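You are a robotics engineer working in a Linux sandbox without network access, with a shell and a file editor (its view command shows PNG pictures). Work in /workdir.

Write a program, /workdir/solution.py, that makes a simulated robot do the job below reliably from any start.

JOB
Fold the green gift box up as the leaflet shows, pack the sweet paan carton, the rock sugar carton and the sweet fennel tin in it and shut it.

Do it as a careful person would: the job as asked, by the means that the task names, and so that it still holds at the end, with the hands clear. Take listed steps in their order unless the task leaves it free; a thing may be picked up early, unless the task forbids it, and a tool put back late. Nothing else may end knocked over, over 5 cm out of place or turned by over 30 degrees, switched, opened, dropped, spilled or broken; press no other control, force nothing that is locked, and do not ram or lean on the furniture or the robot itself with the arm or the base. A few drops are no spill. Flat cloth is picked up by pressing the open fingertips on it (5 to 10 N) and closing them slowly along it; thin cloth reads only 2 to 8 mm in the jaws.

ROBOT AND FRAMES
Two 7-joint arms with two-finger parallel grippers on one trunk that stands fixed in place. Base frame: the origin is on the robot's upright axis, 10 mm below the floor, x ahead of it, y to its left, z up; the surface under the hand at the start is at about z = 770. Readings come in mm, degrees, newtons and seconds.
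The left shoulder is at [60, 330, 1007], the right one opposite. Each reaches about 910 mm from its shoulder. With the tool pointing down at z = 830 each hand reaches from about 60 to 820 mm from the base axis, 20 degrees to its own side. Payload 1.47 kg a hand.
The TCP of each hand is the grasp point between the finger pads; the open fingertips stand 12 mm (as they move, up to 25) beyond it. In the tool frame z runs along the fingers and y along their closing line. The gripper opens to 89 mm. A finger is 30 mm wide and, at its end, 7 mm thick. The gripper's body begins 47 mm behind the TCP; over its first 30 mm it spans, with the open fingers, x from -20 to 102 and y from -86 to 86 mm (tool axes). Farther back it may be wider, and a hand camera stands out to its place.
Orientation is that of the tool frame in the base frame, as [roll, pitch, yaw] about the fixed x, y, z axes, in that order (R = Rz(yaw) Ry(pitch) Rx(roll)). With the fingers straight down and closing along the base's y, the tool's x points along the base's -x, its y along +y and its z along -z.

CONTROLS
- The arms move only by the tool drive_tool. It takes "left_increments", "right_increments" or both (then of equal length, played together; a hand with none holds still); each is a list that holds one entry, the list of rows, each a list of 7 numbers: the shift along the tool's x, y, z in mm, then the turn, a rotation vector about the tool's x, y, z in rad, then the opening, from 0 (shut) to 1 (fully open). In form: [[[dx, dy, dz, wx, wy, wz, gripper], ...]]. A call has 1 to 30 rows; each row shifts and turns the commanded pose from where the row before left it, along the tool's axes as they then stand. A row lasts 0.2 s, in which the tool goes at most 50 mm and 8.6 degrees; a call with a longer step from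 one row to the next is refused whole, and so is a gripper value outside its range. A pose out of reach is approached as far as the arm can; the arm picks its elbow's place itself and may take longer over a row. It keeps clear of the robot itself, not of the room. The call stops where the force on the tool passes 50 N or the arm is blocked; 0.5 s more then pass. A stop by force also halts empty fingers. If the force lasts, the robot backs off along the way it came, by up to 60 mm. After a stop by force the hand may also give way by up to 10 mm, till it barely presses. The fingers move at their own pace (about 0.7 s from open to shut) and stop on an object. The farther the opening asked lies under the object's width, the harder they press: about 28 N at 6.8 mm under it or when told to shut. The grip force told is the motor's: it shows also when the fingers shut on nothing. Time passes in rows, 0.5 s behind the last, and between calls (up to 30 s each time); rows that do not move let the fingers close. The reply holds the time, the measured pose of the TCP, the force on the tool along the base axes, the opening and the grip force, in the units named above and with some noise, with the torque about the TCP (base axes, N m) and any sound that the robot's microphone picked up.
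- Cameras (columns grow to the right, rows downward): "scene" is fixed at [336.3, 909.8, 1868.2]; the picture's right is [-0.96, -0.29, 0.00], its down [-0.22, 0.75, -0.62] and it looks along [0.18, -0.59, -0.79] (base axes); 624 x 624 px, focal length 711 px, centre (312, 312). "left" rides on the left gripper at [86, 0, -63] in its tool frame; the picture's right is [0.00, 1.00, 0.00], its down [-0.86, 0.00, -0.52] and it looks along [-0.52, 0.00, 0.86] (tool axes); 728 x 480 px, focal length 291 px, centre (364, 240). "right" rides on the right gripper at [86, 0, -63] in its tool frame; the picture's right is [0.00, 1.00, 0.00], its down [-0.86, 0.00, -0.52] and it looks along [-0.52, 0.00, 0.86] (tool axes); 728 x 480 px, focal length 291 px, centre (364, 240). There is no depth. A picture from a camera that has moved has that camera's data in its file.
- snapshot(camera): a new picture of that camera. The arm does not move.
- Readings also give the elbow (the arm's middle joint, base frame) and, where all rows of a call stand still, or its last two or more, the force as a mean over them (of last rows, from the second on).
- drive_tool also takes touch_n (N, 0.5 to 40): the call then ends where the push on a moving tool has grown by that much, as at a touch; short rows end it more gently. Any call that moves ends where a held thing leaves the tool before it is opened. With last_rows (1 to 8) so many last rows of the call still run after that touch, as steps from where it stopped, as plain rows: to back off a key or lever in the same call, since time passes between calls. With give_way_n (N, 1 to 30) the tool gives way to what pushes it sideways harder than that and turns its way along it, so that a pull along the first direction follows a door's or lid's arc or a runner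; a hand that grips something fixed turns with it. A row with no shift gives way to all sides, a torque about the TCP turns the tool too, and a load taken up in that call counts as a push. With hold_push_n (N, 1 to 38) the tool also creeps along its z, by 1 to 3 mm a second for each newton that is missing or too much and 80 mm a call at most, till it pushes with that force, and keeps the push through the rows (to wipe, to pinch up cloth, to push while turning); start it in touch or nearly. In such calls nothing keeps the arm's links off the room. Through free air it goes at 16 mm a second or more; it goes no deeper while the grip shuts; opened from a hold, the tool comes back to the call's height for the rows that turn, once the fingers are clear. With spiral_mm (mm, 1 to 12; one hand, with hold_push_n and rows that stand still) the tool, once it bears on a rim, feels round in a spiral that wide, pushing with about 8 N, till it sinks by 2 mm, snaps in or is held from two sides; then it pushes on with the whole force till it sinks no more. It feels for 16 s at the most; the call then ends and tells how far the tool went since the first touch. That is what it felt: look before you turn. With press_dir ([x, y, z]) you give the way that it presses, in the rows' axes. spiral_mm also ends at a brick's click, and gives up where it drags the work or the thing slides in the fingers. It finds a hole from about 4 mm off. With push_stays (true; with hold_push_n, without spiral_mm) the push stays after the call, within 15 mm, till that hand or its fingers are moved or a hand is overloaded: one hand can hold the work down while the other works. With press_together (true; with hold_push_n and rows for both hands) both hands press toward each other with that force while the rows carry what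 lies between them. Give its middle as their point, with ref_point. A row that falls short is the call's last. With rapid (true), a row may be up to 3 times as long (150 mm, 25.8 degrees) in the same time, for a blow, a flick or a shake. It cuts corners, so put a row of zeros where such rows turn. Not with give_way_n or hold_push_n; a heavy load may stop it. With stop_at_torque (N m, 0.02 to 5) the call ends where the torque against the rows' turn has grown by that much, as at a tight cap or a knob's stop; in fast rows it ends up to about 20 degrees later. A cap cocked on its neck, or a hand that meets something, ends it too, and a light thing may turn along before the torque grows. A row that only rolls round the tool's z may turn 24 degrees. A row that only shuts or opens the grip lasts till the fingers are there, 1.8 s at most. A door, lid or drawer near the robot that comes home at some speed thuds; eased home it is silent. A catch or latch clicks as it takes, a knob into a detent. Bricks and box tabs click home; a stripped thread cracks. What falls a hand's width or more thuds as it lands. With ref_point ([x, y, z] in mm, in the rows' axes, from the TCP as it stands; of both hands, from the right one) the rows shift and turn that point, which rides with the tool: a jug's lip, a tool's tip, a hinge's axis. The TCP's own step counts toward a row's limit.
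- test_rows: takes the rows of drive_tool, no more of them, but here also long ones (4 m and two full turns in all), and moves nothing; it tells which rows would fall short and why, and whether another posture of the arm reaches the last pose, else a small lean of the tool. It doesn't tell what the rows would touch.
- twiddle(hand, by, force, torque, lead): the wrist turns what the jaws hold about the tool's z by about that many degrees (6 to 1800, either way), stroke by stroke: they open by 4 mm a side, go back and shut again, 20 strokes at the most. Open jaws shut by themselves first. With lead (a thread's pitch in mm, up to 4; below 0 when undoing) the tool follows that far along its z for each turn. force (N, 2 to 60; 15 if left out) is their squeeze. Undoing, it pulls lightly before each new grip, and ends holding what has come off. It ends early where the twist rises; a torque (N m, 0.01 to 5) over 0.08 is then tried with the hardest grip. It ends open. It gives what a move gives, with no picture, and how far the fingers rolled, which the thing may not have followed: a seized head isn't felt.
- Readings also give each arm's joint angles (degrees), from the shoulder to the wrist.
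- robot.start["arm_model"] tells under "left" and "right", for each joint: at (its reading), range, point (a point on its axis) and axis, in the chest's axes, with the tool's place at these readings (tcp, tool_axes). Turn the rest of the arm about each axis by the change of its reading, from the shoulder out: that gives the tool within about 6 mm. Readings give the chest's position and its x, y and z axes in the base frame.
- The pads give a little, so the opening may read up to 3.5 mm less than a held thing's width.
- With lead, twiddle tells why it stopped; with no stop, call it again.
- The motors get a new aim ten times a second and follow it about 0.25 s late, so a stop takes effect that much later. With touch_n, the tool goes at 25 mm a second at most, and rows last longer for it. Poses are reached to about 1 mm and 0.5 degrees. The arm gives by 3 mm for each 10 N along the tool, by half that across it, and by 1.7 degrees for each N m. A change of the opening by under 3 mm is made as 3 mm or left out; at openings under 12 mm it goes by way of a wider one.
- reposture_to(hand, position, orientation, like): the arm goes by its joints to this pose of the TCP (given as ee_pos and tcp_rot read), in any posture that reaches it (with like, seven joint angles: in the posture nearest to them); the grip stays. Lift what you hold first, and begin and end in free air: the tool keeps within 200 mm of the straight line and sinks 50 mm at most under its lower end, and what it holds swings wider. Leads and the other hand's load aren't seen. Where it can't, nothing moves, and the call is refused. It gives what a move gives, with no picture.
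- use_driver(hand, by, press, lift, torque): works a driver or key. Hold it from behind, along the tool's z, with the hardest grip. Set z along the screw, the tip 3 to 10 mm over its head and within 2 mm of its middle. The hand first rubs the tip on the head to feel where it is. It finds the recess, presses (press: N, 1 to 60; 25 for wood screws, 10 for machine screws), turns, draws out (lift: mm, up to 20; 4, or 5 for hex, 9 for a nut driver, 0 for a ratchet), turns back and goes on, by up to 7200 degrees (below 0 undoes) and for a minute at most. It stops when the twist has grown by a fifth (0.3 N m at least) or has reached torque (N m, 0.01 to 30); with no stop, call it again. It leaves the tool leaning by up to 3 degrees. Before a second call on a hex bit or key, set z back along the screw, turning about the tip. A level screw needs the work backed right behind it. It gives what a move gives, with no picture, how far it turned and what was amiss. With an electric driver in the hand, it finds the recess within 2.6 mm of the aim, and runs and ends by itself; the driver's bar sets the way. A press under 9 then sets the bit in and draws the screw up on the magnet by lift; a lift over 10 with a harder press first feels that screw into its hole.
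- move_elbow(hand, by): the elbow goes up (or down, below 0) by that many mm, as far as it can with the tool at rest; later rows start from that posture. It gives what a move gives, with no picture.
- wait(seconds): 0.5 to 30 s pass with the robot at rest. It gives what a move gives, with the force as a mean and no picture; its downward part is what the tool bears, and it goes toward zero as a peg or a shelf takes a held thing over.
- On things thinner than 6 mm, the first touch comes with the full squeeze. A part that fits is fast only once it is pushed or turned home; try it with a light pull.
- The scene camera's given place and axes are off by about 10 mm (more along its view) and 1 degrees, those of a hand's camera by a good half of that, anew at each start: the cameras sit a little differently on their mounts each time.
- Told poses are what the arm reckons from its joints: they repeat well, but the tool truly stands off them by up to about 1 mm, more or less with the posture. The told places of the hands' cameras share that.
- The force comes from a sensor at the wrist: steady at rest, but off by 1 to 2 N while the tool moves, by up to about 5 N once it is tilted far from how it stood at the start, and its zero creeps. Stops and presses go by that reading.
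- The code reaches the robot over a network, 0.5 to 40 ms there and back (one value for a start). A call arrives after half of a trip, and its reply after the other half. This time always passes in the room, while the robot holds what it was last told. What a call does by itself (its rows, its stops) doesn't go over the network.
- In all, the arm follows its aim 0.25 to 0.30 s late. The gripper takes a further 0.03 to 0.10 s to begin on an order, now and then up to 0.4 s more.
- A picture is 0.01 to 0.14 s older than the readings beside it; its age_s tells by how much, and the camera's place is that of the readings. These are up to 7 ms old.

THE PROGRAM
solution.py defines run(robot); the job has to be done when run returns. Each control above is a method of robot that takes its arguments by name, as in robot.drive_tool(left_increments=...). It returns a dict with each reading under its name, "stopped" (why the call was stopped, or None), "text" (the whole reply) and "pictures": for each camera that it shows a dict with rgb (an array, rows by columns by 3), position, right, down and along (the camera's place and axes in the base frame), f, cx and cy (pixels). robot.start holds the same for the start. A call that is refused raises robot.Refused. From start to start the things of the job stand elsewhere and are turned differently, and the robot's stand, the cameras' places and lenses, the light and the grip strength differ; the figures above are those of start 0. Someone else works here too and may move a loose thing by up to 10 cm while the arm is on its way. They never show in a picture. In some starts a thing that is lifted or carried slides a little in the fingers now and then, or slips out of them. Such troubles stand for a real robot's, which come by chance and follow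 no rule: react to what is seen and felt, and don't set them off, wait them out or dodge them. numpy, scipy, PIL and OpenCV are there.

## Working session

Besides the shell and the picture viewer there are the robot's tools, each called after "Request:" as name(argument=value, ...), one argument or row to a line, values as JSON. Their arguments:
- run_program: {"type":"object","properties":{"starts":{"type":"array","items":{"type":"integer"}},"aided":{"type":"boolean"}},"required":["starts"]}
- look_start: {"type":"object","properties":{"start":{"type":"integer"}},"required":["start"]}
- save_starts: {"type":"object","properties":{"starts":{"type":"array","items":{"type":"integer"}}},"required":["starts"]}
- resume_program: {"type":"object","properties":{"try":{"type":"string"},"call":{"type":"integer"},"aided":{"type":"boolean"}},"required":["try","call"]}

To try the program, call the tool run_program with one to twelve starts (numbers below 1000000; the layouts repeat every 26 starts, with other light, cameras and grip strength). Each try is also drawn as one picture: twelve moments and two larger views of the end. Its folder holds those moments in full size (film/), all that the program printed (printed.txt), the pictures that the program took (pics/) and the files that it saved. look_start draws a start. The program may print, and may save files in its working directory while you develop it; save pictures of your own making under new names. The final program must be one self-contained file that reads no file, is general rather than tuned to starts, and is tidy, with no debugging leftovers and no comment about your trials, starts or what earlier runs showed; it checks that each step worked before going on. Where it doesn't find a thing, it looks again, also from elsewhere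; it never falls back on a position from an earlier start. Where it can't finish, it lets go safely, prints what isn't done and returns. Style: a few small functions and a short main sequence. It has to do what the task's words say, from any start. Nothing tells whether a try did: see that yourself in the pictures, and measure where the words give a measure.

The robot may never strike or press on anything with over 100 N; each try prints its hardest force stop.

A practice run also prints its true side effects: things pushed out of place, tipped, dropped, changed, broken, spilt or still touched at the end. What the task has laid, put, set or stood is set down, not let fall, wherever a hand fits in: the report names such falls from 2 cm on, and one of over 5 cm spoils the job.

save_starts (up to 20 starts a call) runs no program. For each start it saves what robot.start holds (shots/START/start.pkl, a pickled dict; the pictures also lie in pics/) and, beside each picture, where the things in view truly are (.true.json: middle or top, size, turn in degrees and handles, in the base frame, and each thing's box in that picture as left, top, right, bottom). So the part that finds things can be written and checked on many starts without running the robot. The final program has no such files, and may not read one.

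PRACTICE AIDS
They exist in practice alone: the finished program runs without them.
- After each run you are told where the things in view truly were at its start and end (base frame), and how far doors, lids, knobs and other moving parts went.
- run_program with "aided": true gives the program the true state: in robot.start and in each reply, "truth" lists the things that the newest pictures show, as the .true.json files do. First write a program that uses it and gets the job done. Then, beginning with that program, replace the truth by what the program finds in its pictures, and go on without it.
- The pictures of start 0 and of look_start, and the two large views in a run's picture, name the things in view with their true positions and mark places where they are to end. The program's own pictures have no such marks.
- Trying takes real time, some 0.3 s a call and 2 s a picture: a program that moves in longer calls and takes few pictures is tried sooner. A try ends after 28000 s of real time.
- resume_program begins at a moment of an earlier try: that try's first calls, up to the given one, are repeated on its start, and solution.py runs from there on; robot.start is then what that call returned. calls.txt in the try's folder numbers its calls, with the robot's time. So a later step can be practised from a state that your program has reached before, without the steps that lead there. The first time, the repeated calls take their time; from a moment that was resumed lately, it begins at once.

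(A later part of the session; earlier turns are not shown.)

```bash
cd /workdir && cat dev/job.py
```

```text
# ---------------------------------------------------------------- folding

class Crease:
    """A level crease, the way its flap points, and poses of a hand that works across it."""

    def __init__(self, middle, azimuth, camera=15, tilt=0):
        self.middle, self.azimuth, self.out = middle + 15 * abs(sin(tilt)) * UP, azimuth, toward(azimuth)
        self.camera = camera + wrap(azimuth + 90 - camera, 180)
        self.tilted = turn(toward(self.camera + 90), tilt)

    def jaws(self, out, up, lean, opening=0):
        return tips_at(self.middle + out * self.out + up * UP, self.tilted @ tool(self.camera, lean, self.azimuth), opening)

    def pusher(self, out, up, lean):
        """Shut fingers with their leading edge at this place."""
        return self.jaws(out + THICK * cos(lean), up - THICK * sin(lean), lean)

    def under(self, angle, radius, lean):
        """The pusher on the outer face of the flap when that stands at this angle."""
        return self.pusher(radius * cos(angle) + 1.5 * sin(angle), 1.5 + radius * sin(angle) - 1.5 * cos(angle), lean)

    def sweep(self, first, last, radius, lean):
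        return [self.under(a, radius, lean) for a in np.linspace(first, last, int(abs(last - first) / 9) + 2)]


def pin(hand, point, axes, against=0, force=26):
    """Holds the card down on the table with shut fingers."""
    over = tips_at(point + (15 * abs(axes[2, 0]) + THICK * abs(axes[2, 1]) + 3) * UP, axes)
    hand.go(over.moved(90 * UP), over.moved(12 * UP), over.moved(6 * UP), over.moved(2 * UP))
    if not (hand.press(-8 * UP) and hand.press(6 * against - force * UP)):
        raise Trouble("the card can't be held down")
    log('pin', hand)  #D


def meet_edge(hand, crease, length):
    """Slides a fingertip along the table till it pushes on the cut edge of a flat flap."""
    hand.go(crease.pusher(length + 6, 80, -3), crease.pusher(length + 6, 7, -3))
    hand.sync()
    hand.go(crease.pusher(length + 6, 0.5, -3), stride=4)
    hand.press(-5 * UP)
    level = hand.tips[2]
    for step in (11, 3, 3, 3, 3):
        hand.shift(-step * crease.out, stride=2.5)
        if hand.tips[2] > level + 1.5:
            break
        if hand.force @ crease.out > 10:
            crease.middle = crease.middle + hand.pose.place - crease.pusher(length, 0, -3).place
            return True
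    log('no edge', hand)  #D
    hand.ease_off(20)
    return False


def pry_up(hand, crease, length):
    """Bends a flat flap up by friction on its edge, so that a finger fits under it."""
    if not meet_edge(hand, crease, length):
        return False
    log('edge', hand)  #D
    path = []
    for angle in np.linspace(0, 42, 13):
        along = crease.out * cos(angle) + UP * sin(angle)
        across = UP * cos(angle) - crease.out * sin(angle)
        lead = hand.give(-14 * along + 3.5 * min(1, angle / 12) * across)
        path.append(crease.under(angle, length, 0.4 * angle - 3).moved(lead))
    hand.go(*path)
    log('pried', hand)  #D
    held = np.linalg.norm(hand.force) > 4
    hand.go(crease.under(38, length + 3, 15), crease.under(22, length + 5, 20), crease.pusher(length + 4, 6, 25), stride=8)
    return held


def lift(hand, crease, length, angle):
    """Gets a finger under a flat flap and pushes it up to this angle."""
    if not any(pry_up(hand, crease, length) for _ in range(3)):
        raise Trouble("a flap doesn't come up")
    hand.go(crease.pusher(length - 5, 6, 25), crease.under(20, length - 7, 28),
            *crease.sweep(32, angle, length - 10, 28), stride=7)


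def fold_over(hand, crease, length, angle, dwell):
    """Folds a flat flap over to this angle and lets it spring back."""
    lift(hand, crease, length, angle)
    hand.wait(dwell)
    log('over', hand)  #D
    hand.go(*crease.sweep(angle, angle - 58, length - 10, 28)[::2],
            crease.pusher(length, 45, 28), crease.pusher(45, 80, 20))


def fold_ear(hand, crease, end):
    """Sweeps the ear at one end (+1 or -1) of a raised side inward and pinches it against the side."""
    along = end * toward(crease.azimuth + 90)

    def pose(beyond, inside, opening=0, height=15):
        return crease.jaws(height * sin(7) - inside, height + inside * sin(7), 7, opening).moved((68.2 + beyond) * along)

    hand.go(pose(50, -35, 0, 90), pose(50, -35), pose(50, -15), pose(38, 10), pose(18, 24), stride=20)
    hand.go(pose(22, 24), *[pose(22, 2, 50)] * 4, stride=5)
    hand.go(pose(0, 2, 50), pose(-25, 8, 38), pose(-25, 4, 12), stride=10)
    hand.wait(1)
    log('ear', hand)  #D
    hand.go(*[pose(-25, 8, 38)] * 3, pose(22, 8, 38), pose(22, 8, 38, 90), stride=20)


# ---------------------------------------------------------------- moving the box

def drag(bench, spot):
    """Drags the flat blank under the fingertips."""
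    box, left = bench.box, bench.left
    for _ in range(3):
        by = vec(spot.x, spot.y, box.state["z"]) - box.centre
        if np.linalg.norm(by) < 18:
            return
        bench.stand_by(bench.right, aside=260 + max(0, -by[1]))
        pin(left, box.point(0, 30), tool(15), force=12)
        left.shift(1.1 * by, stride=6)
        left.ease_off()
        box.state.update(x=spot.x, y=spot.y)
        bench.check("the flat box is lost")


def nudge_round(bench, by):
    """Turns a blank that lies crosswise by pushing on the edge of its left end."""
    box, left = bench.box, bench.left
    end = np.sign(cos(box.yaw))
    edge, along = (117, 200) if end > 0 else (129, -88)
    sign, pivot = end * np.sign(by), box.point(0, 53 - 135 * end)
    start = Crease(box.point(sign * edge, along), box.yaw + 90 - 90 * sign, -by).pusher(8, 0.5, -3)
    left.go(start.moved(80 * UP), start.moved(7 * UP))
    left.go(start, stride=4)
    left.press(-3 * UP)
    place, axes, _ = left.aim.moved(-8 * sign * toward(box.yaw))
    left.go(*[Pose(pivot + turn(UP, a) @ (place - pivot), turn(UP, a) @ axes, 0) for a in np.linspace(0, by, 12)], stride=8)
    log('nudged', left)  #D
    left.ease_off()
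    x, y, _ = pivot + turn(UP, by) @ (box.centre - pivot)
    box.state.update(x=x, y=y, yaw=box.yaw + by)
    bench.check("the flat box is lost")


def way(bench, spot, by):
    """Places and turns that lead the box to a spot, around the board."""
    box, path = bench.box, []
    for t in np.linspace(0, 1, 13)[1:]:
        centre, yaw = box.centre + t * (vec(spot.x, spot.y, box.state["z"]) - box.centre), box.yaw + t * by
        while bench.clearance(centre, yaw, spot.room) < 10:
            centre[1] += 4
        path.append((centre, yaw))
    return path


def slide(bench, spot, side):
    """Slides the box to a spot by a raised side (at 0 or 180 degrees in its frame)."""
    box, left = bench.box, bench.left

    def hold(centre, yaw, opening=0, up=22):
        crease = Crease(centre + 81.5 * toward(yaw + side), yaw + side, camera + yaw - box.yaw)
        return crease.jaws(up * sin(5), 1.5 + up, 5, opening)

    for _ in range(5):
        by = wrap(spot.yaw - box.yaw)
        if abs(by) < 5 and np.linalg.norm(box.centre[:2] - spot[1:3]) < 15:
            return
        by = by / 2 if abs(by) > 110 else by
        camera = wrap(box.yaw + 90 + by / 2, 180) - by / 2
        path = way(bench, spot, by)
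        bench.stand_by(bench.right, vec(480, min(spot.y, box.centre[1]), box.centre[2]), 360)
        left.go(hold(box.centre, box.yaw, 40, 95), hold(box.centre, box.yaw, 40))
        if left.jaws_to(0) > 0.8:
            log('grip', left)  #D
            left.go(*[hold(*place) for place in path], stride=15, swing=4)
            log('slid', left)  #D
            (x, y, _), yaw = path[-1]
            box.state.update(x=x, y=y, yaw=yaw)
        left.jaws_to(40)
        left.shift(70 * UP)
        bench.check("the box is lost")
    raise Trouble("the box can't be slid into place")


def on_front_wall(centre, yaw, tipped=0, opening=0, up=22):
    """The hold on the double front wall, with the box tipped about its back crease."""
    tipping = turn(toward(yaw), -tipped)
    tips = centre + 71.5 * toward(yaw + 90) + 1.5 * UP + tipping @ (139.7 * toward(yaw - 90) + up * UP)
    return tips_at(tips, tipping @ tool(yaw, 15, yaw), opening)


def grip_front_wall(bench, tipped):
    box, left = bench.box, bench.left
    bench.stand_by(bench.right, vec(480, 100, box.centre[2]), 320)
    left.go(*[on_front_wall(box.centre, box.yaw, tipped, 45, up) for up in (120, 85, 22)])
    if not 6 < left.jaws_to(0) < 14:
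        raise Trouble("the front wall can't be gripped")


def carry(bench, spot, tipped):
    """Takes the tipped box to a spot by its front wall; the lid slides on the table."""
    box, left = bench.box, bench.left
    path = way(bench, spot, wrap(spot.yaw - box.yaw))
    if not left.go(*[on_front_wall(*place, tipped) for place in path], stride=20, swing=5) or left.pose.opening < 6:
        raise Trouble("the box can't be taken to its place")
    (x, y, _), yaw = path[-1]
    box.state.update(x=x, y=y, yaw=yaw)


# ---------------------------------------------------------------- the leaflet's steps

def side_to_the_left(yaw):
    return 0 if sin(yaw) > 0 else 180


def side_needs(side, worker, pin_wrist):
    sign = cos(side)
    work = [(sign * x, y) for x, y in ((262, 0), (150, 118), (150, -118), (90, 86), (90, -86))]
    hold = [(sign * pin_wrist[0], sign * pin_wrist[1])]
    borne = [(sign * 140, 0), (-sign * 45, 0), (0, 60)]
    return Needs(*((work, hold) if worker == "left" else (hold, work)), borne, [(140, -175, 285)])


def fold_side(bench, side):
    """Folds the side at 0 or 180 degrees in the box's frame up, and its two ears in."""
    box, name, other = bench.box, *(("left", "right") if side else ("right", "left"))
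    azimuth = wrap(box.yaw + side)
    worker = bench.left if azimuth > 0 else bench.right
    holder, out = worker.mate, toward(azimuth)
    back, lean = (25, 11) if box.state[f"{other} side"] > 45 else (45, 30)
    folds = {f"{name} side": 81, f"{name} back ear": 92, f"{name} front ear": 92}
    for again in range(3):
        crease = Crease(box.point(81.5 * cos(side), 0), box.yaw + side, 0)
        pin(holder, box.centre - back * out, tool(crease.camera, lean, holder.side * (145 - abs(azimuth) / 2)), out)
        if not again:
            fold_over(worker, crease, 49, 158, 4)
        fold_ear(worker, crease, 1)
        fold_ear(worker, crease, -1)
        bench.stand_by(worker)
        holder.ease_off()
        if bench.look(**folds):
            return
    raise Trouble(f"the {name} side or its ears don't stay folded")


def turn_lengthwise(bench):
    """The arms get in each other's way over a blank that lies crosswise."""
    box = bench.box
    for _ in range(3):
        azimuth = wrap(box.yaw - 75, 180) + 75
        if 22 < azimuth < 135:
            return
        needs = Needs([(135, 53), (-135, 53)], [(0, 53 - 250 * cos(box.yaw))], [(175, 53), (-175, 53)], [(130, -185, 300)])
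        drag(bench, bench.best_spot(needs, [box.yaw]))
        nudge_round(bench, (45 if azimuth < 75 else 115) - azimuth)
    raise Trouble("the flat box can't be turned")


def fold_first_side(bench):
    yaw = bench.box.yaw
    side = side_to_the_left(yaw)
    pin_wrist = 135 * toward(-145 - wrap(yaw + side) / 2) - vec(45, 0, 0)
    drag(bench, bench.best_spot(side_needs(side, "left", pin_wrist), [yaw]))
    fold_side(bench, side)


def fold_second_side(bench):
    side = 180 - side_to_the_left(bench.box.yaw)
    spot = min(bench.best_spot(side_needs(side, "right", (-77, 0)), [a - side for a in (-90, -75, -60)]),
               bench.best_spot(side_needs(side, "left", (-75, 15)), [a - side for a in (90, 105, 120)]))
    slide(bench, spot, 180 - side)
    fold_side(bench, side)


def on_inner_wall(front, inner, radius=35):
    """A point on the inner wall's face, from the front crease, at these angles of the two walls."""
    top, end = front + min(inner / 4, 20), front + inner
    return (49.1 * cos(front) + 6.7 * cos(top) + radius * cos(end) + 1.5 * sin(end),
            49.1 * sin(front) + 6.7 * sin(top) + radius * sin(end) - 1.5 * cos(end) + 1.5)


def raise_front_wall(bench):
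    """Lifts the inner wall and draws the front wall up by it."""
    box, left = bench.box, bench.left
    pin(bench.right, box.point(0, 22), tool(box.yaw - 90, 25, box.yaw + 155), toward(box.yaw - 90))
    lift(left, Crease(box.point(9, -121.5), box.yaw - 90, 90), 52.5, 55)
    log('lifted', left)  #D
    crease = Crease(box.point(12, -71.5), box.yaw - 90, 90, 15)
    left.go(*[crease.pusher(*on_inner_wall(0, a), 25) for a in (65, 75, 85)], stride=7)
    log('L', left)  #D
    left.go(*[crease.pusher(*on_inner_wall(a, 85), 25 - 0.29 * a) for a in np.linspace(8, 87, 10)], stride=8)
    log('up', left)  #D


def roll_inner_wall(box, left):
    """Rolls the inner wall down over the ears, between the jaws."""
    crease = Crease(box.point(20, -71.5), box.yaw - 90, 90, 15)

    def astride(inner, outer, height):
        return crease.jaws((inner + outer) / 2, height, 0, outer - inner)

    left.go(*[astride(*p) for p in ((-26, 16, 64), (-31, 16, 54), (-31, 12, 46), (-29, 10, 38), (-25, 8, 29))], stride=3)
    log('rolled', left, left.mate)  #D
    left.go(*[astride(-22, 8, 13)] * 4, stride=2)
    log('deep', left)  #D
    for _ in range(3):
        left.go(*[astride(-15, 2, 13)] * 3)
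        left.go(*[astride(-5, -5, 13)] * 4)
        log('shut', left)  #D
        if 6 < left.pose.opening < 12:
            return
    raise Trouble("the inner wall doesn't fold down")


def press_tabs_home(box, left, right):
    """The right hand presses on the wall's top while the left jaws guide the inner wall."""
    right.ease_off(70)
    axes, top, push = tool(box.yaw - 90, 30, box.yaw + 168), box.point(-50, -66), toward(box.yaw + 90) / 7 - UP
    right.go(tips_at(box.point(-50, 20, 80), axes), tips_at(top + 75 * UP, axes), tips_at(top + 59 * UP, axes))
    heard = left.clicks + right.clicks
    for _ in range(4):
        left.jaws_to(13)
        left.jaws_to(9.3)
        for force in (8, 18, 28, 35):
            right.press(force * push)
        right.wait(1)
        log('pressed', left, right)  #D
        if left.clicks + right.clicks >= heard + 2:
            break
        left.jaws_to(0)
        right.ease_off(10)
    right.ease_off(70)
    left.jaws_to(30)
    left.shift(70 * UP)


def fold_front(bench):
    needs = Needs([(9, -298), (82, -245), (90, -60)], [(-183, -38), (-104, 70)], [(0, 62)], [(90, -175, 290), (115, 135, 250)])
    slide(bench, bench.best_spot(needs, [85, 95, 105, 115, 125, 135]), side_to_the_left(bench.box.yaw))
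    raise_front_wall(bench)
    roll_inner_wall(bench.box, bench.left)
    press_tabs_home(bench.box, *bench.hands)
    bench.stand_by(bench.right, aside=260)
    pin(bench.left, bench.box.point(0, -68, 51), tool(bench.box.yaw - 90), force=42)
    bench.left.wait(3)
    log('seated', bench.left)  #D
    bench.left.ease_off()
    bench.check("the front wall isn't locked", front=89, top=87, inner=92, **{"left side": 90, "right side": 90})


def tip_over(bench):
    """Tips the box onto its back wall, side-on to the arm, and takes it to where the lid is worked on."""
    box, left = bench.box, bench.left
    room = [(83, 25, 295), (126, 135, 250)]
    left.go(*[on_front_wall(box.centre, box.yaw, tipped) for tipped in range(5, 45, 5)])
    carry(bench, bench.best_spot(Needs([(70, 355)], [(0, -150)], [(-80, 120), (0, 200)], room), [15]), 40)
    left.go(*[on_front_wall(box.centre, box.yaw, tipped) for tipped in range(45, 95, 5)])
    left.wait(6)
    log('tipped', left); print(left.read('joint angles'))  #D
    reached = np.degrees(np.arcsin(min(1, abs(left.aim.axes[2, 1]))))
    left.go(*[on_front_wall(box.centre, box.yaw, tipped) for tipped in np.linspace(reached, 47, 10)])
    needs = Needs([(248, 200), (0, 425), (70, 175)], [(-136, 145), (-248, 200), (-103, 200)],
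                  [(125, 200), (-125, 215), (-15, 300)], room)
    carry(bench, bench.best_spot(needs, [45, 55, 65, 75]), 47)
    log('moved', left); print(left.read('joint angles'))  #D


def fold_back(bench):
    """Folds the back wall by tipping the box onto it, which leaves the lid flat on the table."""
    box, left = bench.box, bench.left
    grip_front_wall(bench, 0)
    tip_over(bench)
    left.jaws_to(40)
    left.shift(-55 * left.aim.axes[:, 2])
    left.shift(60 * UP)
    box.on_its_back = True
    bench.check("the back wall doesn't fold", back=41)


def fold_wings_and_flap(bench):
    """The flap is only creased: its spring is what keeps the lid shut."""
    box, left, right = bench.box, bench.left, bench.right
    middle = box.point(0, 187)
    pin(right, box.point(-25, 175), tool(box.yaw - 90, 25, box.yaw - 165), toward(box.yaw + 45))
    fold_over(left, Crease(box.point(77, 200), box.yaw), 40, 164, 2)
    fold_over(left, Crease(box.point(0, 253.7), box.yaw + 90), 40, 95, 1)
    bench.stand_by(left, middle)
    right.ease_off()
    bench.check("the right wing or the flap doesn't fold", flap=48, **{"right wing": 90})
    pin(left, box.point(25, 185), tool(box.yaw - 90, 12, box.yaw), toward(box.yaw + 180))
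    fold_over(right, Crease(box.point(-77, 200), box.yaw + 180), 40, 166, 2)
    bench.stand_by(right, middle)
    left.ease_off(130)
    bench.check("the left wing doesn't fold", **{"left wing": 90})


def set_upright(bench):
    """Sets the box back on its base, its front toward the sweets."""
    box, left = bench.box, bench.left
    needs = Needs([(0, 390), (70, -68)], [(0, -190), (0, -75), (30, 15)], [(-65, 55), (-65, -55)], [(85, -85, 72)])
    grip_front_wall(bench, box.state["back"])
    carry(bench, bench.best_spot(needs, [0, 10, 20]), 38)
    left.go(*[on_front_wall(box.centre, box.yaw, tipped) for tipped in range(32, -1, -4)])
    log('down', left)  #D
    left.jaws_to(40)
    left.shift(200 * UP)
    box.on_its_back = False
    bench.check("the box doesn't stand on its base")


# ---------------------------------------------------------------- packing and shutting

def find_sweets(bench, missing):
    """Looks for sweets on and around the board, from several sides if need be."""
    about, level = bench.board.centre, bench.box.state["z"]

    def seen(sweet):
        sweet.state["z"] = level + 8
        match = sweet.search(views, np.linalg.norm(PLAN - about[:2], axis=2) < radius)
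        sweet.state["z"] = level + 8 * bench.board.holds(sweet, 100, 80)
        share = sweet.fit(views, {"x": 15, "y": 15, "yaw": 8})
        print(f'match {match:.2f}', camera, end=' '); report(sweet, views, share)  #D
        return match + share > 1.45

    for camera, height, radius in ((15, 150, 150), (70, 150, 240), (-40, 220, 400)):
        if missing:
            bench.right.hover(about, camera, 0, height)
            views = [View(bench.right)]
            missing = [sweet for sweet in missing if not seen(sweet)]
    if missing:
        raise Trouble(f"the {missing[0].name} isn't to be seen")


def is_inside(bench, sweet):
    """Tells whether the last pictures of the box show a sweet in it."""
    zone = np.linalg.norm(PLAN - bench.box.centre[:2], axis=2) < 100
    sweet.state["z"] = bench.box.state["z"] + 3
    view = max(bench.views, key=lambda view: sweet.search([view], zone))
    print(f'inside {sweet.search([view], zone):.2f}', (sweet.centre - bench.box.point(*sweet.slot))[:2], end=' ')  #D
    return sweet.search([view], zone) > 0.55 and bench.box.holds(sweet, 70, 60)


def best_grasp(bench, sweet):
    """The room that the open fingers have at a sweet (4 mm will do), and the camera's azimuth for it."""
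    others = np.vstack([bench.box.along(mirrored((81 + more, -68 - more), (81 + more, 68 + more))) for more in (-6, 9)]
                       + [other.along(other.outline) for other in bench.sweets if other is not sweet])

    def room(camera):
        x, y, _ = abs((others - sweet.centre) @ turn(UP, camera)).T
        return np.maximum(x - 15, y - sweet.width / 2 - 17).min(initial=4)

    camera = max((60, 30, 90, 0, 120, -30), key=room) if sweet.round else 40 + wrap(sweet.yaw - 40, 180)
    return room(camera), camera


def pick_up(hand, sweet, camera):
    """Grips a sweet lightly, if it still lies where it was seen; tells whether it is held."""
    grasp = tips_at(sweet.centre + 5 * UP, tool(camera), sweet.width)._replace(opening=sweet.width + 18)
    hand.go(grasp.moved(110 * UP), grasp.moved(32 * UP), grasp.moved(30 * UP))
    views = [View(hand)]; print('low', end=' '); report(sweet, views, sweet.fit(views, {"x": 2, "y": 2}))  #D
    if sweet.fit([View(hand)], {"x": 2, "y": 2}) > 0.45 and hand.go(grasp, stride=3, touch_n=5):
        hand.jaws_to(sweet.width + 6)
        hand.jaws_to(sweet.width - 3)
        log('grip %.1f' % hand.read('grip_force'), hand)  #D
    return hand.shift(58 * UP, stride=20) and hand.read("grip_force") > 2


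def put_in(hand, box, slot):
    down = tips_at(box.point(*slot, 3 + 5), tool(box.yaw + 90), hand.aim.opening)
    if hand.go(down.moved(63 * UP), stride=25):
        if hand.go(down.moved(10 * UP), stride=4, touch_n=5):
            hand.go(down, stride=2, touch_n=5)
        log('set %.1f' % hand.read('grip_force'), hand)  #D
    elif hand.read("grip_force") > 2:
        raise Trouble("the box is out of reach")
    hand.jaws_to(down.opening + 9)


def pack(bench):
    """Packs the sweets in their order, unless one is in the way of another or has fallen beside its slot."""
    box = bench.box
    for _ in range(10):
        outside = [sweet for sweet in bench.sweets if not is_inside(bench, sweet)]
        find_sweets(bench, outside)
        astray = [sweet for sweet in bench.sweets if sweet not in outside and best_grasp(bench, sweet)[0] > 0
                  and np.linalg.norm(sweet.centre - box.point(*sweet.slot)) > 14]
        if not outside:
            return
        sweet = max(astray + outside, key=lambda sweet: best_grasp(bench, sweet)[0])
        hand = min(bench.right, bench.left, key=lambda hand: max(695, hand.span(sweet.centre, box.point(*sweet.slot))))
        bench.stand_by(hand.mate, sweet.centre if hand is bench.left else box.centre, 300)
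        if pick_up(hand, sweet, best_grasp(bench, sweet)[1]):
            put_in(hand, box, sweet.slot)
        hand.shift(80 * UP, stride=20)
        bench.check("the box is lost")
    raise Trouble("the sweets can't be put in")


def on_lid(box, back, lid, radius):
    """The pusher on the lid's outer face, at these angles of back wall and lid."""
    slope = back + lid
    return Crease(box.point(0, 71.5), box.yaw + 90).pusher(
        49.1 * cos(back) + radius * cos(slope) + 1.5 * sin(slope),
        49.1 * sin(back) + radius * sin(slope) - 1.5 * cos(slope) + 1.5, 35)


def in_front(box, y, z, lean):
    return tips_at(box.point(0, y, z), tool(box.yaw - 90, lean, box.yaw - 90))


def swing_lid_over(box, left, right):
    """The right hand steadies the box, the left one swings back wall and lid up and the wings in."""
    right.go(in_front(box, -125, 110, 25), in_front(box, -100, 62, 25), in_front(box, -73, 58, 25))
    right.go(in_front(box, -73, 53, 25), stride=3)
    right.press(-7 * UP)
    behind = [on_lid(box, back, 0, 135) for back in (27, 38, 46, 54)]
    behind = [pose.moved(15 * pose.axes[:, 2]) for pose in behind]
    left.go(behind[0].moved(110 * UP), *behind, *[on_lid(box, back, 0, 118) for back in (62, 70, 78, 86)],
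            *[on_lid(box, 90, lid, 118 - 1.2 * lid) for lid in range(4, 53, 8)], stride=20)
    log('up', left, right)  #D
    right.go(in_front(box, -73, 58, 25), in_front(box, -112, 76, 15), in_front(box, -112, 77, 0))
    left.go(on_lid(box, 90, 60, 55), on_lid(box, 90, 66, 55), stride=8)


def tuck_flap(box, left, right):
    """Bends the flap just far enough to pass behind the front wall, and lowers the lid till it is caught there."""
    def on_flap(slope):
        return in_front(box, -66.6 - 40 * cos(slope), max(54, 91.7 - 40 * sin(slope)), 0)

    right.go(*[on_flap(slope) for slope in range(14, 78, 7)], stride=4)
    for slope in (82, 87, 92, 98):
        right.go(on_flap(slope), stride=4)
        log('tucked', left, right)  #D
        left.go(on_lid(box, 90, 72, 55), on_lid(box, 90, 80, 55), stride=2)
        log('in', left, right)  #D
        if left.force[2] < 12:
            break
        left.go(on_lid(box, 90, 67, 55), stride=4)
    right.go(in_front(box, -95, 56, 0), in_front(box, -120, 130, 25))


def press_level(box, left):
    """Pushes the lid down till it is level with the walls."""
    for _ in range(8):
        above = left.tips[2] - box.state["z"] - 53
        if above < 0.8 or left.force[2] > 25:
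            return
        left.shift(-min(above, 5) * UP, stride=1.5)


def shut(bench):
    box, left, right = bench.box, bench.left, bench.right
    for _ in range(3):
        swing_lid_over(box, left, right)
        tuck_flap(box, left, right)
        press_level(box, left)
        left.wait(6)
        log('home', left)  #D
        left.ease_off()
        left.wait(3)
        if bench.look(back=90, lid=92, flap=88) and box.state["lid"] > 85:
            return
        if not any(bench.look(back=back, lid=lid, flap=55) for back, lid in ((52, 45), (80, 58), (88, 75))):
            break
    raise Trouble("the lid doesn't stay shut")
```

```bash
cd /workdir && cat dev/eye.py
```

```text
# ---------------------------------------------------------------- seeing

CELL = 4.0
PLAN = np.stack(np.meshgrid(np.arange(-200, 1200, CELL), np.arange(-600, 950, CELL)), -1)
Colour = namedtuple("Colour", "hue spread saturation")
GREEN, TAN = Colour(142, 42, 0.18), Colour(28, 32, 0.08)
PINK, BLUE, ORANGE = Colour(338, 26, 0.16), Colour(214, 22, 0.3), Colour(31, 16, 0.42)


def at_height(points, z):
    points = np.asarray(points, float)
    return np.concatenate([points, np.full_like(points[..., :1], z)], -1)


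def sample(image, pixels):
    return map_coordinates(image.astype(np.float32), [pixels[..., 1], pixels[..., 0]], order=1)


def painted(polygons, shape):
    image = np.zeros(shape[:2], np.uint8)
    for polygon in polygons:
        cv2.fillPoly(image, [np.round(polygon).astype(np.int32)], 1)
    return image


def grown(mask, by):
    return cv2.dilate(mask.astype(np.uint8), np.ones((2 * by + 1, 2 * by + 1), np.uint8))


def closed(mask, by):
    return 1 - grown(1 - grown(mask, by), by)


class View:
    """A picture from a hand's camera."""

    def __init__(self, hand, picture=None):
        picture = picture or hand.robot.snapshot(camera=hand.name)["pictures"][hand.name]
        self.hand, self.place = hand, vec(*picture["position"])
        self.axes = np.array([picture[key] for key in ("right", "down", "along")], float).T
        self.focal, self.middle = picture["f"], vec(picture["cx"], picture["cy"]) - 0.5
        rgb = cv2.GaussianBlur(np.asarray(picture["rgb"], np.float32) / 255, (0, 0), 0.8)
        if hand.white is None:
            hand.white = np.median(rgb[rgb.min(2) >= np.percentile(rgb.min(2), 80)], 0)
        self.hsv = cv2.cvtColor(rgb / hand.white, cv2.COLOR_RGB2HSV)
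        down, right = (np.indices(rgb.shape[:2]) - self.middle[::-1, None, None]) / self.focal
        opening = hand.pose.opening
        self.clear = (down < 0.12) | (abs(right) > opening / 200 + down - 0.03) | (abs(right) < opening / 260) & (down < 0.65)
        keep(self, picture)  #D

    def project(self, points):
        mount = self.hand.mount
        local = ((points - self.place) @ self.axes - mount[:3]) @ turn(mount[3:], 1)
        return self.focal * local[..., :2] / np.maximum(local[..., 2:], 20) + self.middle

    def mask(self, colour):
        hue, saturation, value = self.hsv.transpose(2, 0, 1)
        return (abs(wrap(hue - colour.hue)) < colour.spread) & (saturation > colour.saturation) & (value > 0.06)

    def patterned(self):
        shade = np.log(self.hsv[..., 2] + 0.2)
        return cv2.medianBlur((np.hypot(*np.gradient(shade)) > 0.025).astype(np.uint8), 21) > 0

    def plan(self, mask, z):
        """A mask as seen from straight above: 1 where it is set, -1 where not, 0 where unseen."""
        return sample((2.0 * mask - 1) * self.clear, self.project(at_height(PLAN, z)))


class Thing:
    """Something of known shape and colour, placed by matching its outline to pictures."""

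    def __init__(self, name, colour):
        self.name, self.colour = name, colour
        self.state = {"x": 0.0, "y": 0.0, "z": 0.0, "yaw": 0.0}

    @property
    def centre(self):
        return vec(*(self.state[key] for key in "xyz"))

    @property
    def yaw(self):
        return self.state["yaw"]

    def point(self, x, y, z=0):
        return self.centre + turn(UP, self.yaw) @ vec(x, y, z)

    def along(self, outline):
        """Points along an outline in its frame."""
        corners = np.array([self.point(x, y) for x, y in outline])
        return np.linspace(corners, np.roll(corners, 1, 0), 12).reshape(-1, 3)

    def holds(self, other, half_length, half_width):
        return np.all(abs((other.centre - self.centre) @ turn(UP, self.yaw))[:2] < (half_length, half_width))

    def mask(self, view):
        return view.mask(self.colour)

    def search(self, views, zone=True):
        """Takes the best matching place in a zone of the plan; gives the match, 1 at best."""
        self.state.update(x=0, y=0, yaw=0)
        faces = self.faces(self.centre + 1000 * UP)
        plan = np.clip(sum(view.plan(self.mask(view), faces[0][0, 2]) for view in views), -1, 1) * zone
        half = int(max(np.hypot(*face[:, :2].T).max() for face in faces) / CELL) + 5
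        matches = []
        for yaw in range(0, 360, 6):
            shape = painted([(face @ turn(UP, -yaw))[:, :2] / CELL + half for face in faces], (2 * half + 1,) * 2)
            rim = grown(shape, 4) - grown(shape, 1)
            template = (0.6 * shape / shape.sum() - 0.4 * rim / rim.sum()).astype(np.float32)
            _, match, _, (column, line) = cv2.minMaxLoc(cv2.matchTemplate(plan, template, cv2.TM_CCORR))
            matches.append((match, *PLAN[line + half, column + half], yaw))
        match, x, y, yaw = max(matches)
        self.state.update(x=x, y=y, yaw=yaw)
        return match

    def edge_pixels(self, view):
        """Points along all edges of all faces in a picture, and the normals there."""
        faces = self.faces(view.place)
        first = view.project(np.vstack(faces))
        span = view.project(np.vstack([np.roll(face, 1, 0) for face in faces])) - first
        normals = span[:, ::-1] * [1, -1] / (np.hypot(*span.T)[:, None] + 1e-9)
        pixels = first[:, None] + np.linspace(0.1, 0.9, 9)[:, None] * span[:, None]
        return pixels.reshape(-1, 2), normals.repeat(9, 0)

    def silhouette(self, view):
        return painted([view.project(face) for face in self.faces(view.place)], view.clear.shape)

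    def sightings(self, view, reach):
        """Where the picture shows the outline, within so many pixels of where it is expected."""
        pixels, normals = self.edge_pixels(view)
        shape = closed(self.silhouette(view), 2)
        outward = sample(shape, pixels - 3 * normals) - sample(shape, pixels + 3 * normals)
        normals = normals * np.sign(outward)[:, None]
        lines = pixels[:, None] + np.arange(0.5 - reach, reach)[:, None] * normals[:, None]
        inside = sample(self.mask(view), lines)
        expected = (abs(outward) > 0.9) & (sample(view.clear, lines).min(1) > 0.9)
        seen = expected & (inside[:, 0] > 0.5) & (inside[:, -1] < 0.5)
        found = pixels + (inside.sum(1) - reach)[:, None] * normals
        return seen, found[seen], normals[seen], expected.sum()

    def fit(self, views, slack, hands=()):
        """Adjusts the values named in slack, and these hands' camera mounts; gives the share of outline seen."""
        before = np.r_[[self.state[key] for key in slack], [v for hand in hands for v in hand.mount], 0]
        spread = np.r_[list(slack.values()), [5, 5, 5, 0.6, 0.6, 0.6] * len(hands), 0.5]

        def misses(change):
            values = before + change * spread
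            self.state.update(zip(slack, values))
            for hand, mount in zip(hands, values[len(slack):-1].reshape(-1, 6)):
                hand.mount = mount
            gaps = np.concatenate([((self.edge_pixels(view)[0][seen] - found) * normals).sum(1) + values[-1]
                                   for view, (seen, found, normals, _) in zip(views, sighted)])
            return np.r_[0.5 * gaps / (1 + (6 * gaps / reach) ** 2) ** 0.3, change]

        change = np.zeros(len(before))
        for reach in (16, 10, 6, 4):
            sighted = [self.sightings(view, reach) for view in views]
            change = least_squares(misses, change, max_nfev=5).x
            misses(change)
        self.bleed = change[-1] * 0.5; self.rms = np.std(misses(change)) * 2  #D
        return sum(s[0].sum() for s in sighted) / max(20, sum(s[3] for s in sighted))


class Block(Thing):
    """An upright prism: a carton, the tin or the board."""

    def __init__(self, name, colour, outline, height):
        super().__init__(name, colour)
        self.outline, self.height = outline, height

    def faces(self, eye):
        top = np.array([self.point(x, y, self.height) for x, y in self.outline])
        foot = top - self.height * UP
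        return [top] + [np.array([top[i - 1], top[i], foot[i], foot[i - 1]]) for i in range(len(top))]


class Sweet(Block):
    """It is gripped along its y; slot is its place in the box."""

    def __init__(self, name, colour, outline, slot):
        super().__init__(name, colour, outline, 20.5)
        self.slot, self.width, self.round = slot, 2 * max(y for _, y in outline), len(outline) > 4

    def mask(self, view):
        return closed(cv2.medianBlur(view.mask(self.colour).astype(np.uint8), 3), 3)


class Board(Block):
    def mask(self, view):
        return view.mask(TAN) | view.mask(PINK) | view.mask(BLUE)


def mirrored(*half):
    return [*half, *[(-x, y) for x, y in half[::-1]]]


def panels():
    """The blank: each panel's parent, the way it points, its crease's distance from the middle, its outline."""
    table = {
        "base": (None, 0, 0, mirrored((81.5, -71.5), (81.5, 71.5))),
        "front": ("base", -90, 71.5, mirrored((81.5, -71.5), (81.5, -120.6))),
        "top": ("front", -90, 120.6, mirrored((81.5, -120.6), (81.5, -127.3))),
        "inner": ("top", -90, 127.3, mirrored((78, -127.3), (78, -173.5), (60, -173.5), (60, -176.5),
                                              (28, -176.5), (28, -173.5))),
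        "back": ("base", 90, 71.5, mirrored((81.5, 71.5), (81.5, 120.6))),
        "lid": ("back", 90, 120.6, mirrored((77, 120.6), (77, 253.7))),
        "flap": ("lid", 90, 253.7, mirrored((71.5, 253.7), (61, 294.3))),
    }
    for name, sign in (("right", 1), ("left", -1)):
        side, azimuth = f"{name} side", 90 - 90 * sign
        for panel, *hinge, outline in (
                (side, "base", azimuth, 81.5, [(81.5, -68.2), (130.5, -68.2), (130.5, 68.2), (81.5, 68.2)]),
                (f"{name} back ear", side, 90, 68.2, [(84, 68.2), (129, 68.2), (129, 105), (119, 124), (84, 124)]),
                (f"{name} front ear", side, -90, 68.2, [(84, -68.2), (129, -68.2), (129, -108), (119, -127), (84, -127)]),
                (f"{name} wing", "lid", azimuth, 77, [(77, 127), (102, 141), (117, 172), (117, 231), (77, 248)])):
            table[panel] = (*hinge, [(sign * x, y) for x, y in outline])
    return table


class Box(Thing):
    """The gift box. Its frame: the base's middle on the table, y toward the lid."""

    PANELS = panels()

    def __init__(self):
        super().__init__("gift box", GREEN)
        self.state.update(dict.fromkeys(self.PANELS, 0.0))
        self.on_its_back = False

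    def faces(self, eye):
        frames = {}
        for name, (parent, azimuth, distance, _) in self.PANELS.items():
            axes, shift = frames.get(parent, (np.eye(3), np.zeros(3)))
            bend, pivot = turn(toward(azimuth - 90), self.state[name]), distance * toward(azimuth)
            frames[name] = axes @ bend, shift + axes @ (pivot - bend @ pivot)
        flat_axes, flat_shift = frames["back" if self.on_its_back else "base"]
        to_world, faces = turn(UP, self.yaw) @ flat_axes.T, []
        for name, (axes, shift) in frames.items():
            face = (at_height(self.PANELS[name][3], 0) @ axes.T + shift - flat_shift) @ to_world.T
            face, normal = face + self.centre + 1.5 * UP, to_world @ axes[:, 2]
            faces.append(face + 1.5 * np.sign((eye - face[0]) @ normal) * normal)
        return faces

    def sticks_out(self, view):
        """The largest piece of card (mm2) that a picture shows outside the expected outline."""
        shape, card = self.silhouette(view), self.mask(view).astype(np.uint8)
        pieces = cv2.connectedComponents(card)[1]
        outside = np.isin(pieces, pieces[(shape & card) > 0]) & (grown(shape, 5) == 0) & (grown(shape, 30) > 0)
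        areas = np.bincount(cv2.connectedComponents((outside & view.clear).astype(np.uint8))[1].ravel())[1:]
        return areas.max(initial=0) * ((self.centre - view.place) @ view.axes[:, 2] / view.focal) ** 2

    def home_in(self, views):
        """Shifts and turns the box till it covers most of the green in the pictures."""
        greens = [(2.0 * self.mask(view) - 1) * view.clear for view in views]

        def mismatch(values):
            self.state.update(zip(("x", "y", "yaw"), values))
            return -sum(green[self.silhouette(view) > 0].sum() for green, view in zip(greens, views))

        corners = vec(*self.centre[:2], self.yaw) + np.vstack([np.zeros(3), np.diag([50, 50, 15])])
        mismatch(minimize(mismatch, corners[0], method="Nelder-Mead",
                          options={"initial_simplex": corners, "maxfev": 90}).x)

    def locate(self, views):
        """Finds the box, folded as expected; tells whether the pictures agree with that."""
        expected = dict(self.state)
        slack = {name: 4 for name in self.PANELS if self.state[name] > 10 or name in ("back", "lid")}
        for moved in (False, True):
            if moved:
                self.home_in(views)
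            share = self.fit(views, {"x": 20, "y": 20, "yaw": 8, **slack})
            report(self, views, share, slack)  #D
            if share > (0.5 if moved else 0.65) and max(map(self.sticks_out, views)) < 400:
                return True
            self.state.update(expected)
        return False


def near_edge(views, z):
    """Where the patterned cloth ends toward the robot: the line's normal and distance."""
    zone = (PLAN[..., 0] < 650) & (abs(PLAN[..., 1] - 200) < 400)
    cloth = sum(view.plan(view.patterned() | view.mask(GREEN), z) for view in views)[zone]
    lines = [(toward(azimuth), distance) for azimuth in range(-20, 21, 2) for distance in range(150, 560, 5)]
    return max(lines, key=lambda line: cloth[PLAN[zone] @ line[0][:2] > line[1]].sum())
```

```bash
cd /workdir && cat dev/dbg.py && cat lg sm && ls runs | tail -22 && for d in runs/055_*; do echo $d; grep -A1 -E "^(tipped|moved)" $d/log.txt | grep -v "^--" | cut -c1-170; done
```

```text
np.set_printoptions(precision=1, suppress=True, linewidth=200)
import pickle
SEEN={}
import builtins
def print(*a,**k):
    with open('log.txt','a') as f: builtins.print(*a,**k,file=f)
    if a and str(a[0]).startswith(('Stopped','The gift')): builtins.print(*a)
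def remarks(r):
    extra=[l for l in r['text'].split('\n') if l and not l.startswith(('time_s','left_','right_','chest','left joints','right joints','stops so far')) and 'changed by as much' not in l]
    if extra: print('   !!',extra,*([] if 'heard' in extra[0] else [r['time_s'],r['left_ft_force'],r['right_ft_force']]))
def tr(r,full=False):
    out=[]
    for t in r.get('truth',[]):
        if 'gift box' in t['name'] and 'inside' not in t['name']:
            n=t['name'].replace('green gift box','').strip() or 'BOX'
            n=n.replace('left ','L').replace('right ','R').replace('front ','F').replace('back ','B').replace('lid w','w').replace('lid f','f').replace('inner wall','in').replace('wall top','top')
            v=f"{n}:{round(t['now'])}" if 'now' in t else f"{[int(x) for x in t['centre']]} y{t['yaw']:.0f} t{t.get('tilt')}"
            if full or SEEN.get(n,n+':0')!=v: out.append(v)
            SEEN[n]=v
    return ' '.join(sorted(out))
def log(tag,*hands,full=False):
    r=hands[0].readings
    print(f"{r['time_s']:.0f}s",tag,*[f"{h.name[0]}{h.tips} F{h.force}"+(f" w{h.pose.opening}" if h.pose.opening else '') for h in hands],tr(r,full))
def thing(r,n): return next((t for t in r.get('truth',[]) if t['name']==n),None)
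def setup(robot):
    readings=dict(robot.start)
    for k,v in pickle.loads(bytes.fromhex(ARMS)).items(): readings.setdefault(k,v)
    hands=[Hand(robot,n,readings) for n in ('left','right')]
    hands[0].mate,hands[1].mate=hands[::-1]
    for h in hands:
        if np.linalg.norm(h.force)>2: h.aim=h.aim.moved(-h.give(h.force))
    tr(readings)
    return hands
KEPT=[]
def keep(view,picture):
    view.no=len(KEPT); KEPT.append(dict(hand=view.hand.name,position=picture['position'],opening=view.hand.pose.opening))
def report(th,views,share,slack=()):
    r=views[0].hand.readings; t=thing(r,'green gift box' if th.name=='gift box' else th.name)
    e=f"err{th.centre[:2]-t['centre'][:2]} {wrap(th.yaw-t['yaw'],180):.1f}" if t else ''
    so=[int(th.sticks_out(v)) for v in views] if th.name=='gift box' else ''
    print(f"{r['time_s']:.0f}s SEE",th.name[:10],f"{share:.2f}",so,th.centre,f"{th.yaw:.1f}",e,*[''.join(w[0] for w in k.split())+str(round(th.state[k])) for k in slack if 'ear' not in k],'|',tr(r))
    if hasattr(views[0].hand.robot,'snapshot'):
        with open('looks.pkl','ab') as f: pickle.dump((th.name,dict(th.state),getattr(th,'on_its_back',0),[(KEPT[v.no],v.hand.mount) for v in views],r.get('truth'),r['time_s']),f)
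def save(bench,tag):
    b=bench; t=b.left.readings['time_s']; print(f'== {tag} {t}')
    with open('states.pkl','ab') as f: pickle.dump((tag,t,dict(b.box.state),b.box.on_its_back,dict(b.board.state),[dict(i.state) for i in b.sweets],b.edge,[h.mount for h in b.hands],[h.white for h in b.hands]),f)
def restore(bench,data):
    b=bench; tag,t,b.box.state,b.box.on_its_back,b.board.state,it,b.edge,(b.left.mount,b.right.mount),*w=pickle.loads(bytes.fromhex(data))
    if w: b.left.white,b.right.white=w[0]
    for i,st in zip(b.sweets,it): i.state=st
def resumed(robot):
    b=Bench(robot); restore(b,RESUME[1])
    for h in b.hands:
        if np.linalg.norm(h.force)>3: h.aim=h.aim.moved(-h.give(h.force))
    return b,b.left,b.right,b.box
#!/bin/bash
# ./lg RUN START [from-step] [lines]
f=$(find /workdir/runs/$(printf %03d $1)_start$2 -name log.txt); if [ -n "$3" ]; then grep -A${4:-400} -m1 "$3" $f; else cat $f; fi | sed 's/  */ /g; s/\[ /[/g; s/ \]/]/g; s/SEE gift box/SEE/' | cut -c1-${W:-190}
#!/usr/bin/env python3
"""./sm RUN : terse per-start digest of the logs"""
import sys,glob,re
for f in sorted(glob.glob(f'/workdir/runs/{int(sys.argv[1]):03d}_*/log.txt')):
    print('#####',f.split('/')[-2]); step=''
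    for l in open(f):
        l=re.sub(r' +',' ',l).replace('[ ','[').replace(' ]',']').replace('SEE gift box','SEE').rstrip()
        if '== ' in l: step=l.split('== ')[1].split()[0]
        odd=('!!' in l and not re.fullmatch(r" !! \['heard: click(, click)?'\]",l)) or re.search(r'no edge|Stopped|DRIFT|Retry|s press ',l)
        if m:=re.search(r'SEE (\S+) \[([\d, ]*)\].*?(?:err\[(\S+) (\S+)\] (\S+)|\|)',l):
            odd=odd or float(m[1])<.68 or max(map(int,m[2].split(',')))>200 or (m[3] and step not in ('find_things','fold_back','fold_wings_and_flap') and (max(abs(float(m[3])),abs(float(m[4])))>2.6 or abs(float(m[5]))>1.6))
        if m:=re.search(r'match (\S+) \S+ \S+ SEE .{10} (\S+)',l): odd=odd or float(m[1])+float(m[2])<1.55
        if m:=re.search(r'low \S+ SEE .{10} (\S+)',l): odd=odd or float(m[1])<.7
        if odd: print(step[-10:],re.sub(r'inside \S+ \[.*?\] ','',l)[:170])
        elif re.search(r's (tucked|in|home) ',l): print('   ',l.split()[1],re.search(r'F\[.*?\]',l)[0],*re.findall(r'(?:flap|lid|Bwall):\d+',l),end='\n' if 'home' in l else ';')
050_start49
051_start36
052_start36
052_start40
052_start49
053_start28
053_start32
053_start37
053_start40
053_start42
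053_start46
054_start37
055_start30
055_start31
055_start33
055_start34
055_start38
055_start39
055_start41
055_start42
055_start44
055_start45
runs/055_start30
runs/055_start31
runs/055_start33
runs/055_start34
runs/055_start38
runs/055_start39
runs/055_start41
runs/055_start42
runs/055_start44
runs/055_start45
```

```bash
cd /workdir && ./lg 055 31 "" 40 | tail -45 | cut -c1-220; cat tmp/ed.py; cat dev/exp.py
```

```text
def edit(name,*pairs):
    p=f'/workdir/dev/{name}.py'; s=open(p).read()
    for a,b in zip(pairs[::2],pairs[1::2]):
        if isinstance(a,tuple):
            i=s.index(a[0]); j=s.index(a[1],i+1) if a[1] else len(s); s=s[:i]+b+s[j:]
        else:
            assert s.count(a)==1,(s.count(a),a); s=s.replace(a,b)
    open(p,'w').write(s)

def run(robot):
    b,left,right,box=resumed(robot)
    box.state.update(x=444,y=266.5,yaw=115); left.aim=left.aim._replace(opening=0)
    g=Hand.go
    def go(self,*a,**k):
        r=g(self,*a,**k); log('go',self); print(self.read('joint angles')) if not r else 0; return r
    Hand.go=go
    press_tabs_home(box,left,right); Hand.go=g
    b.check("the front wall isn't locked", front=89, top=87, inner=92, **{"left side": 90, "right side": 90})
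    fold_back(b)find: ‘/workdir/runs/045_start31’: No such file or directory
```

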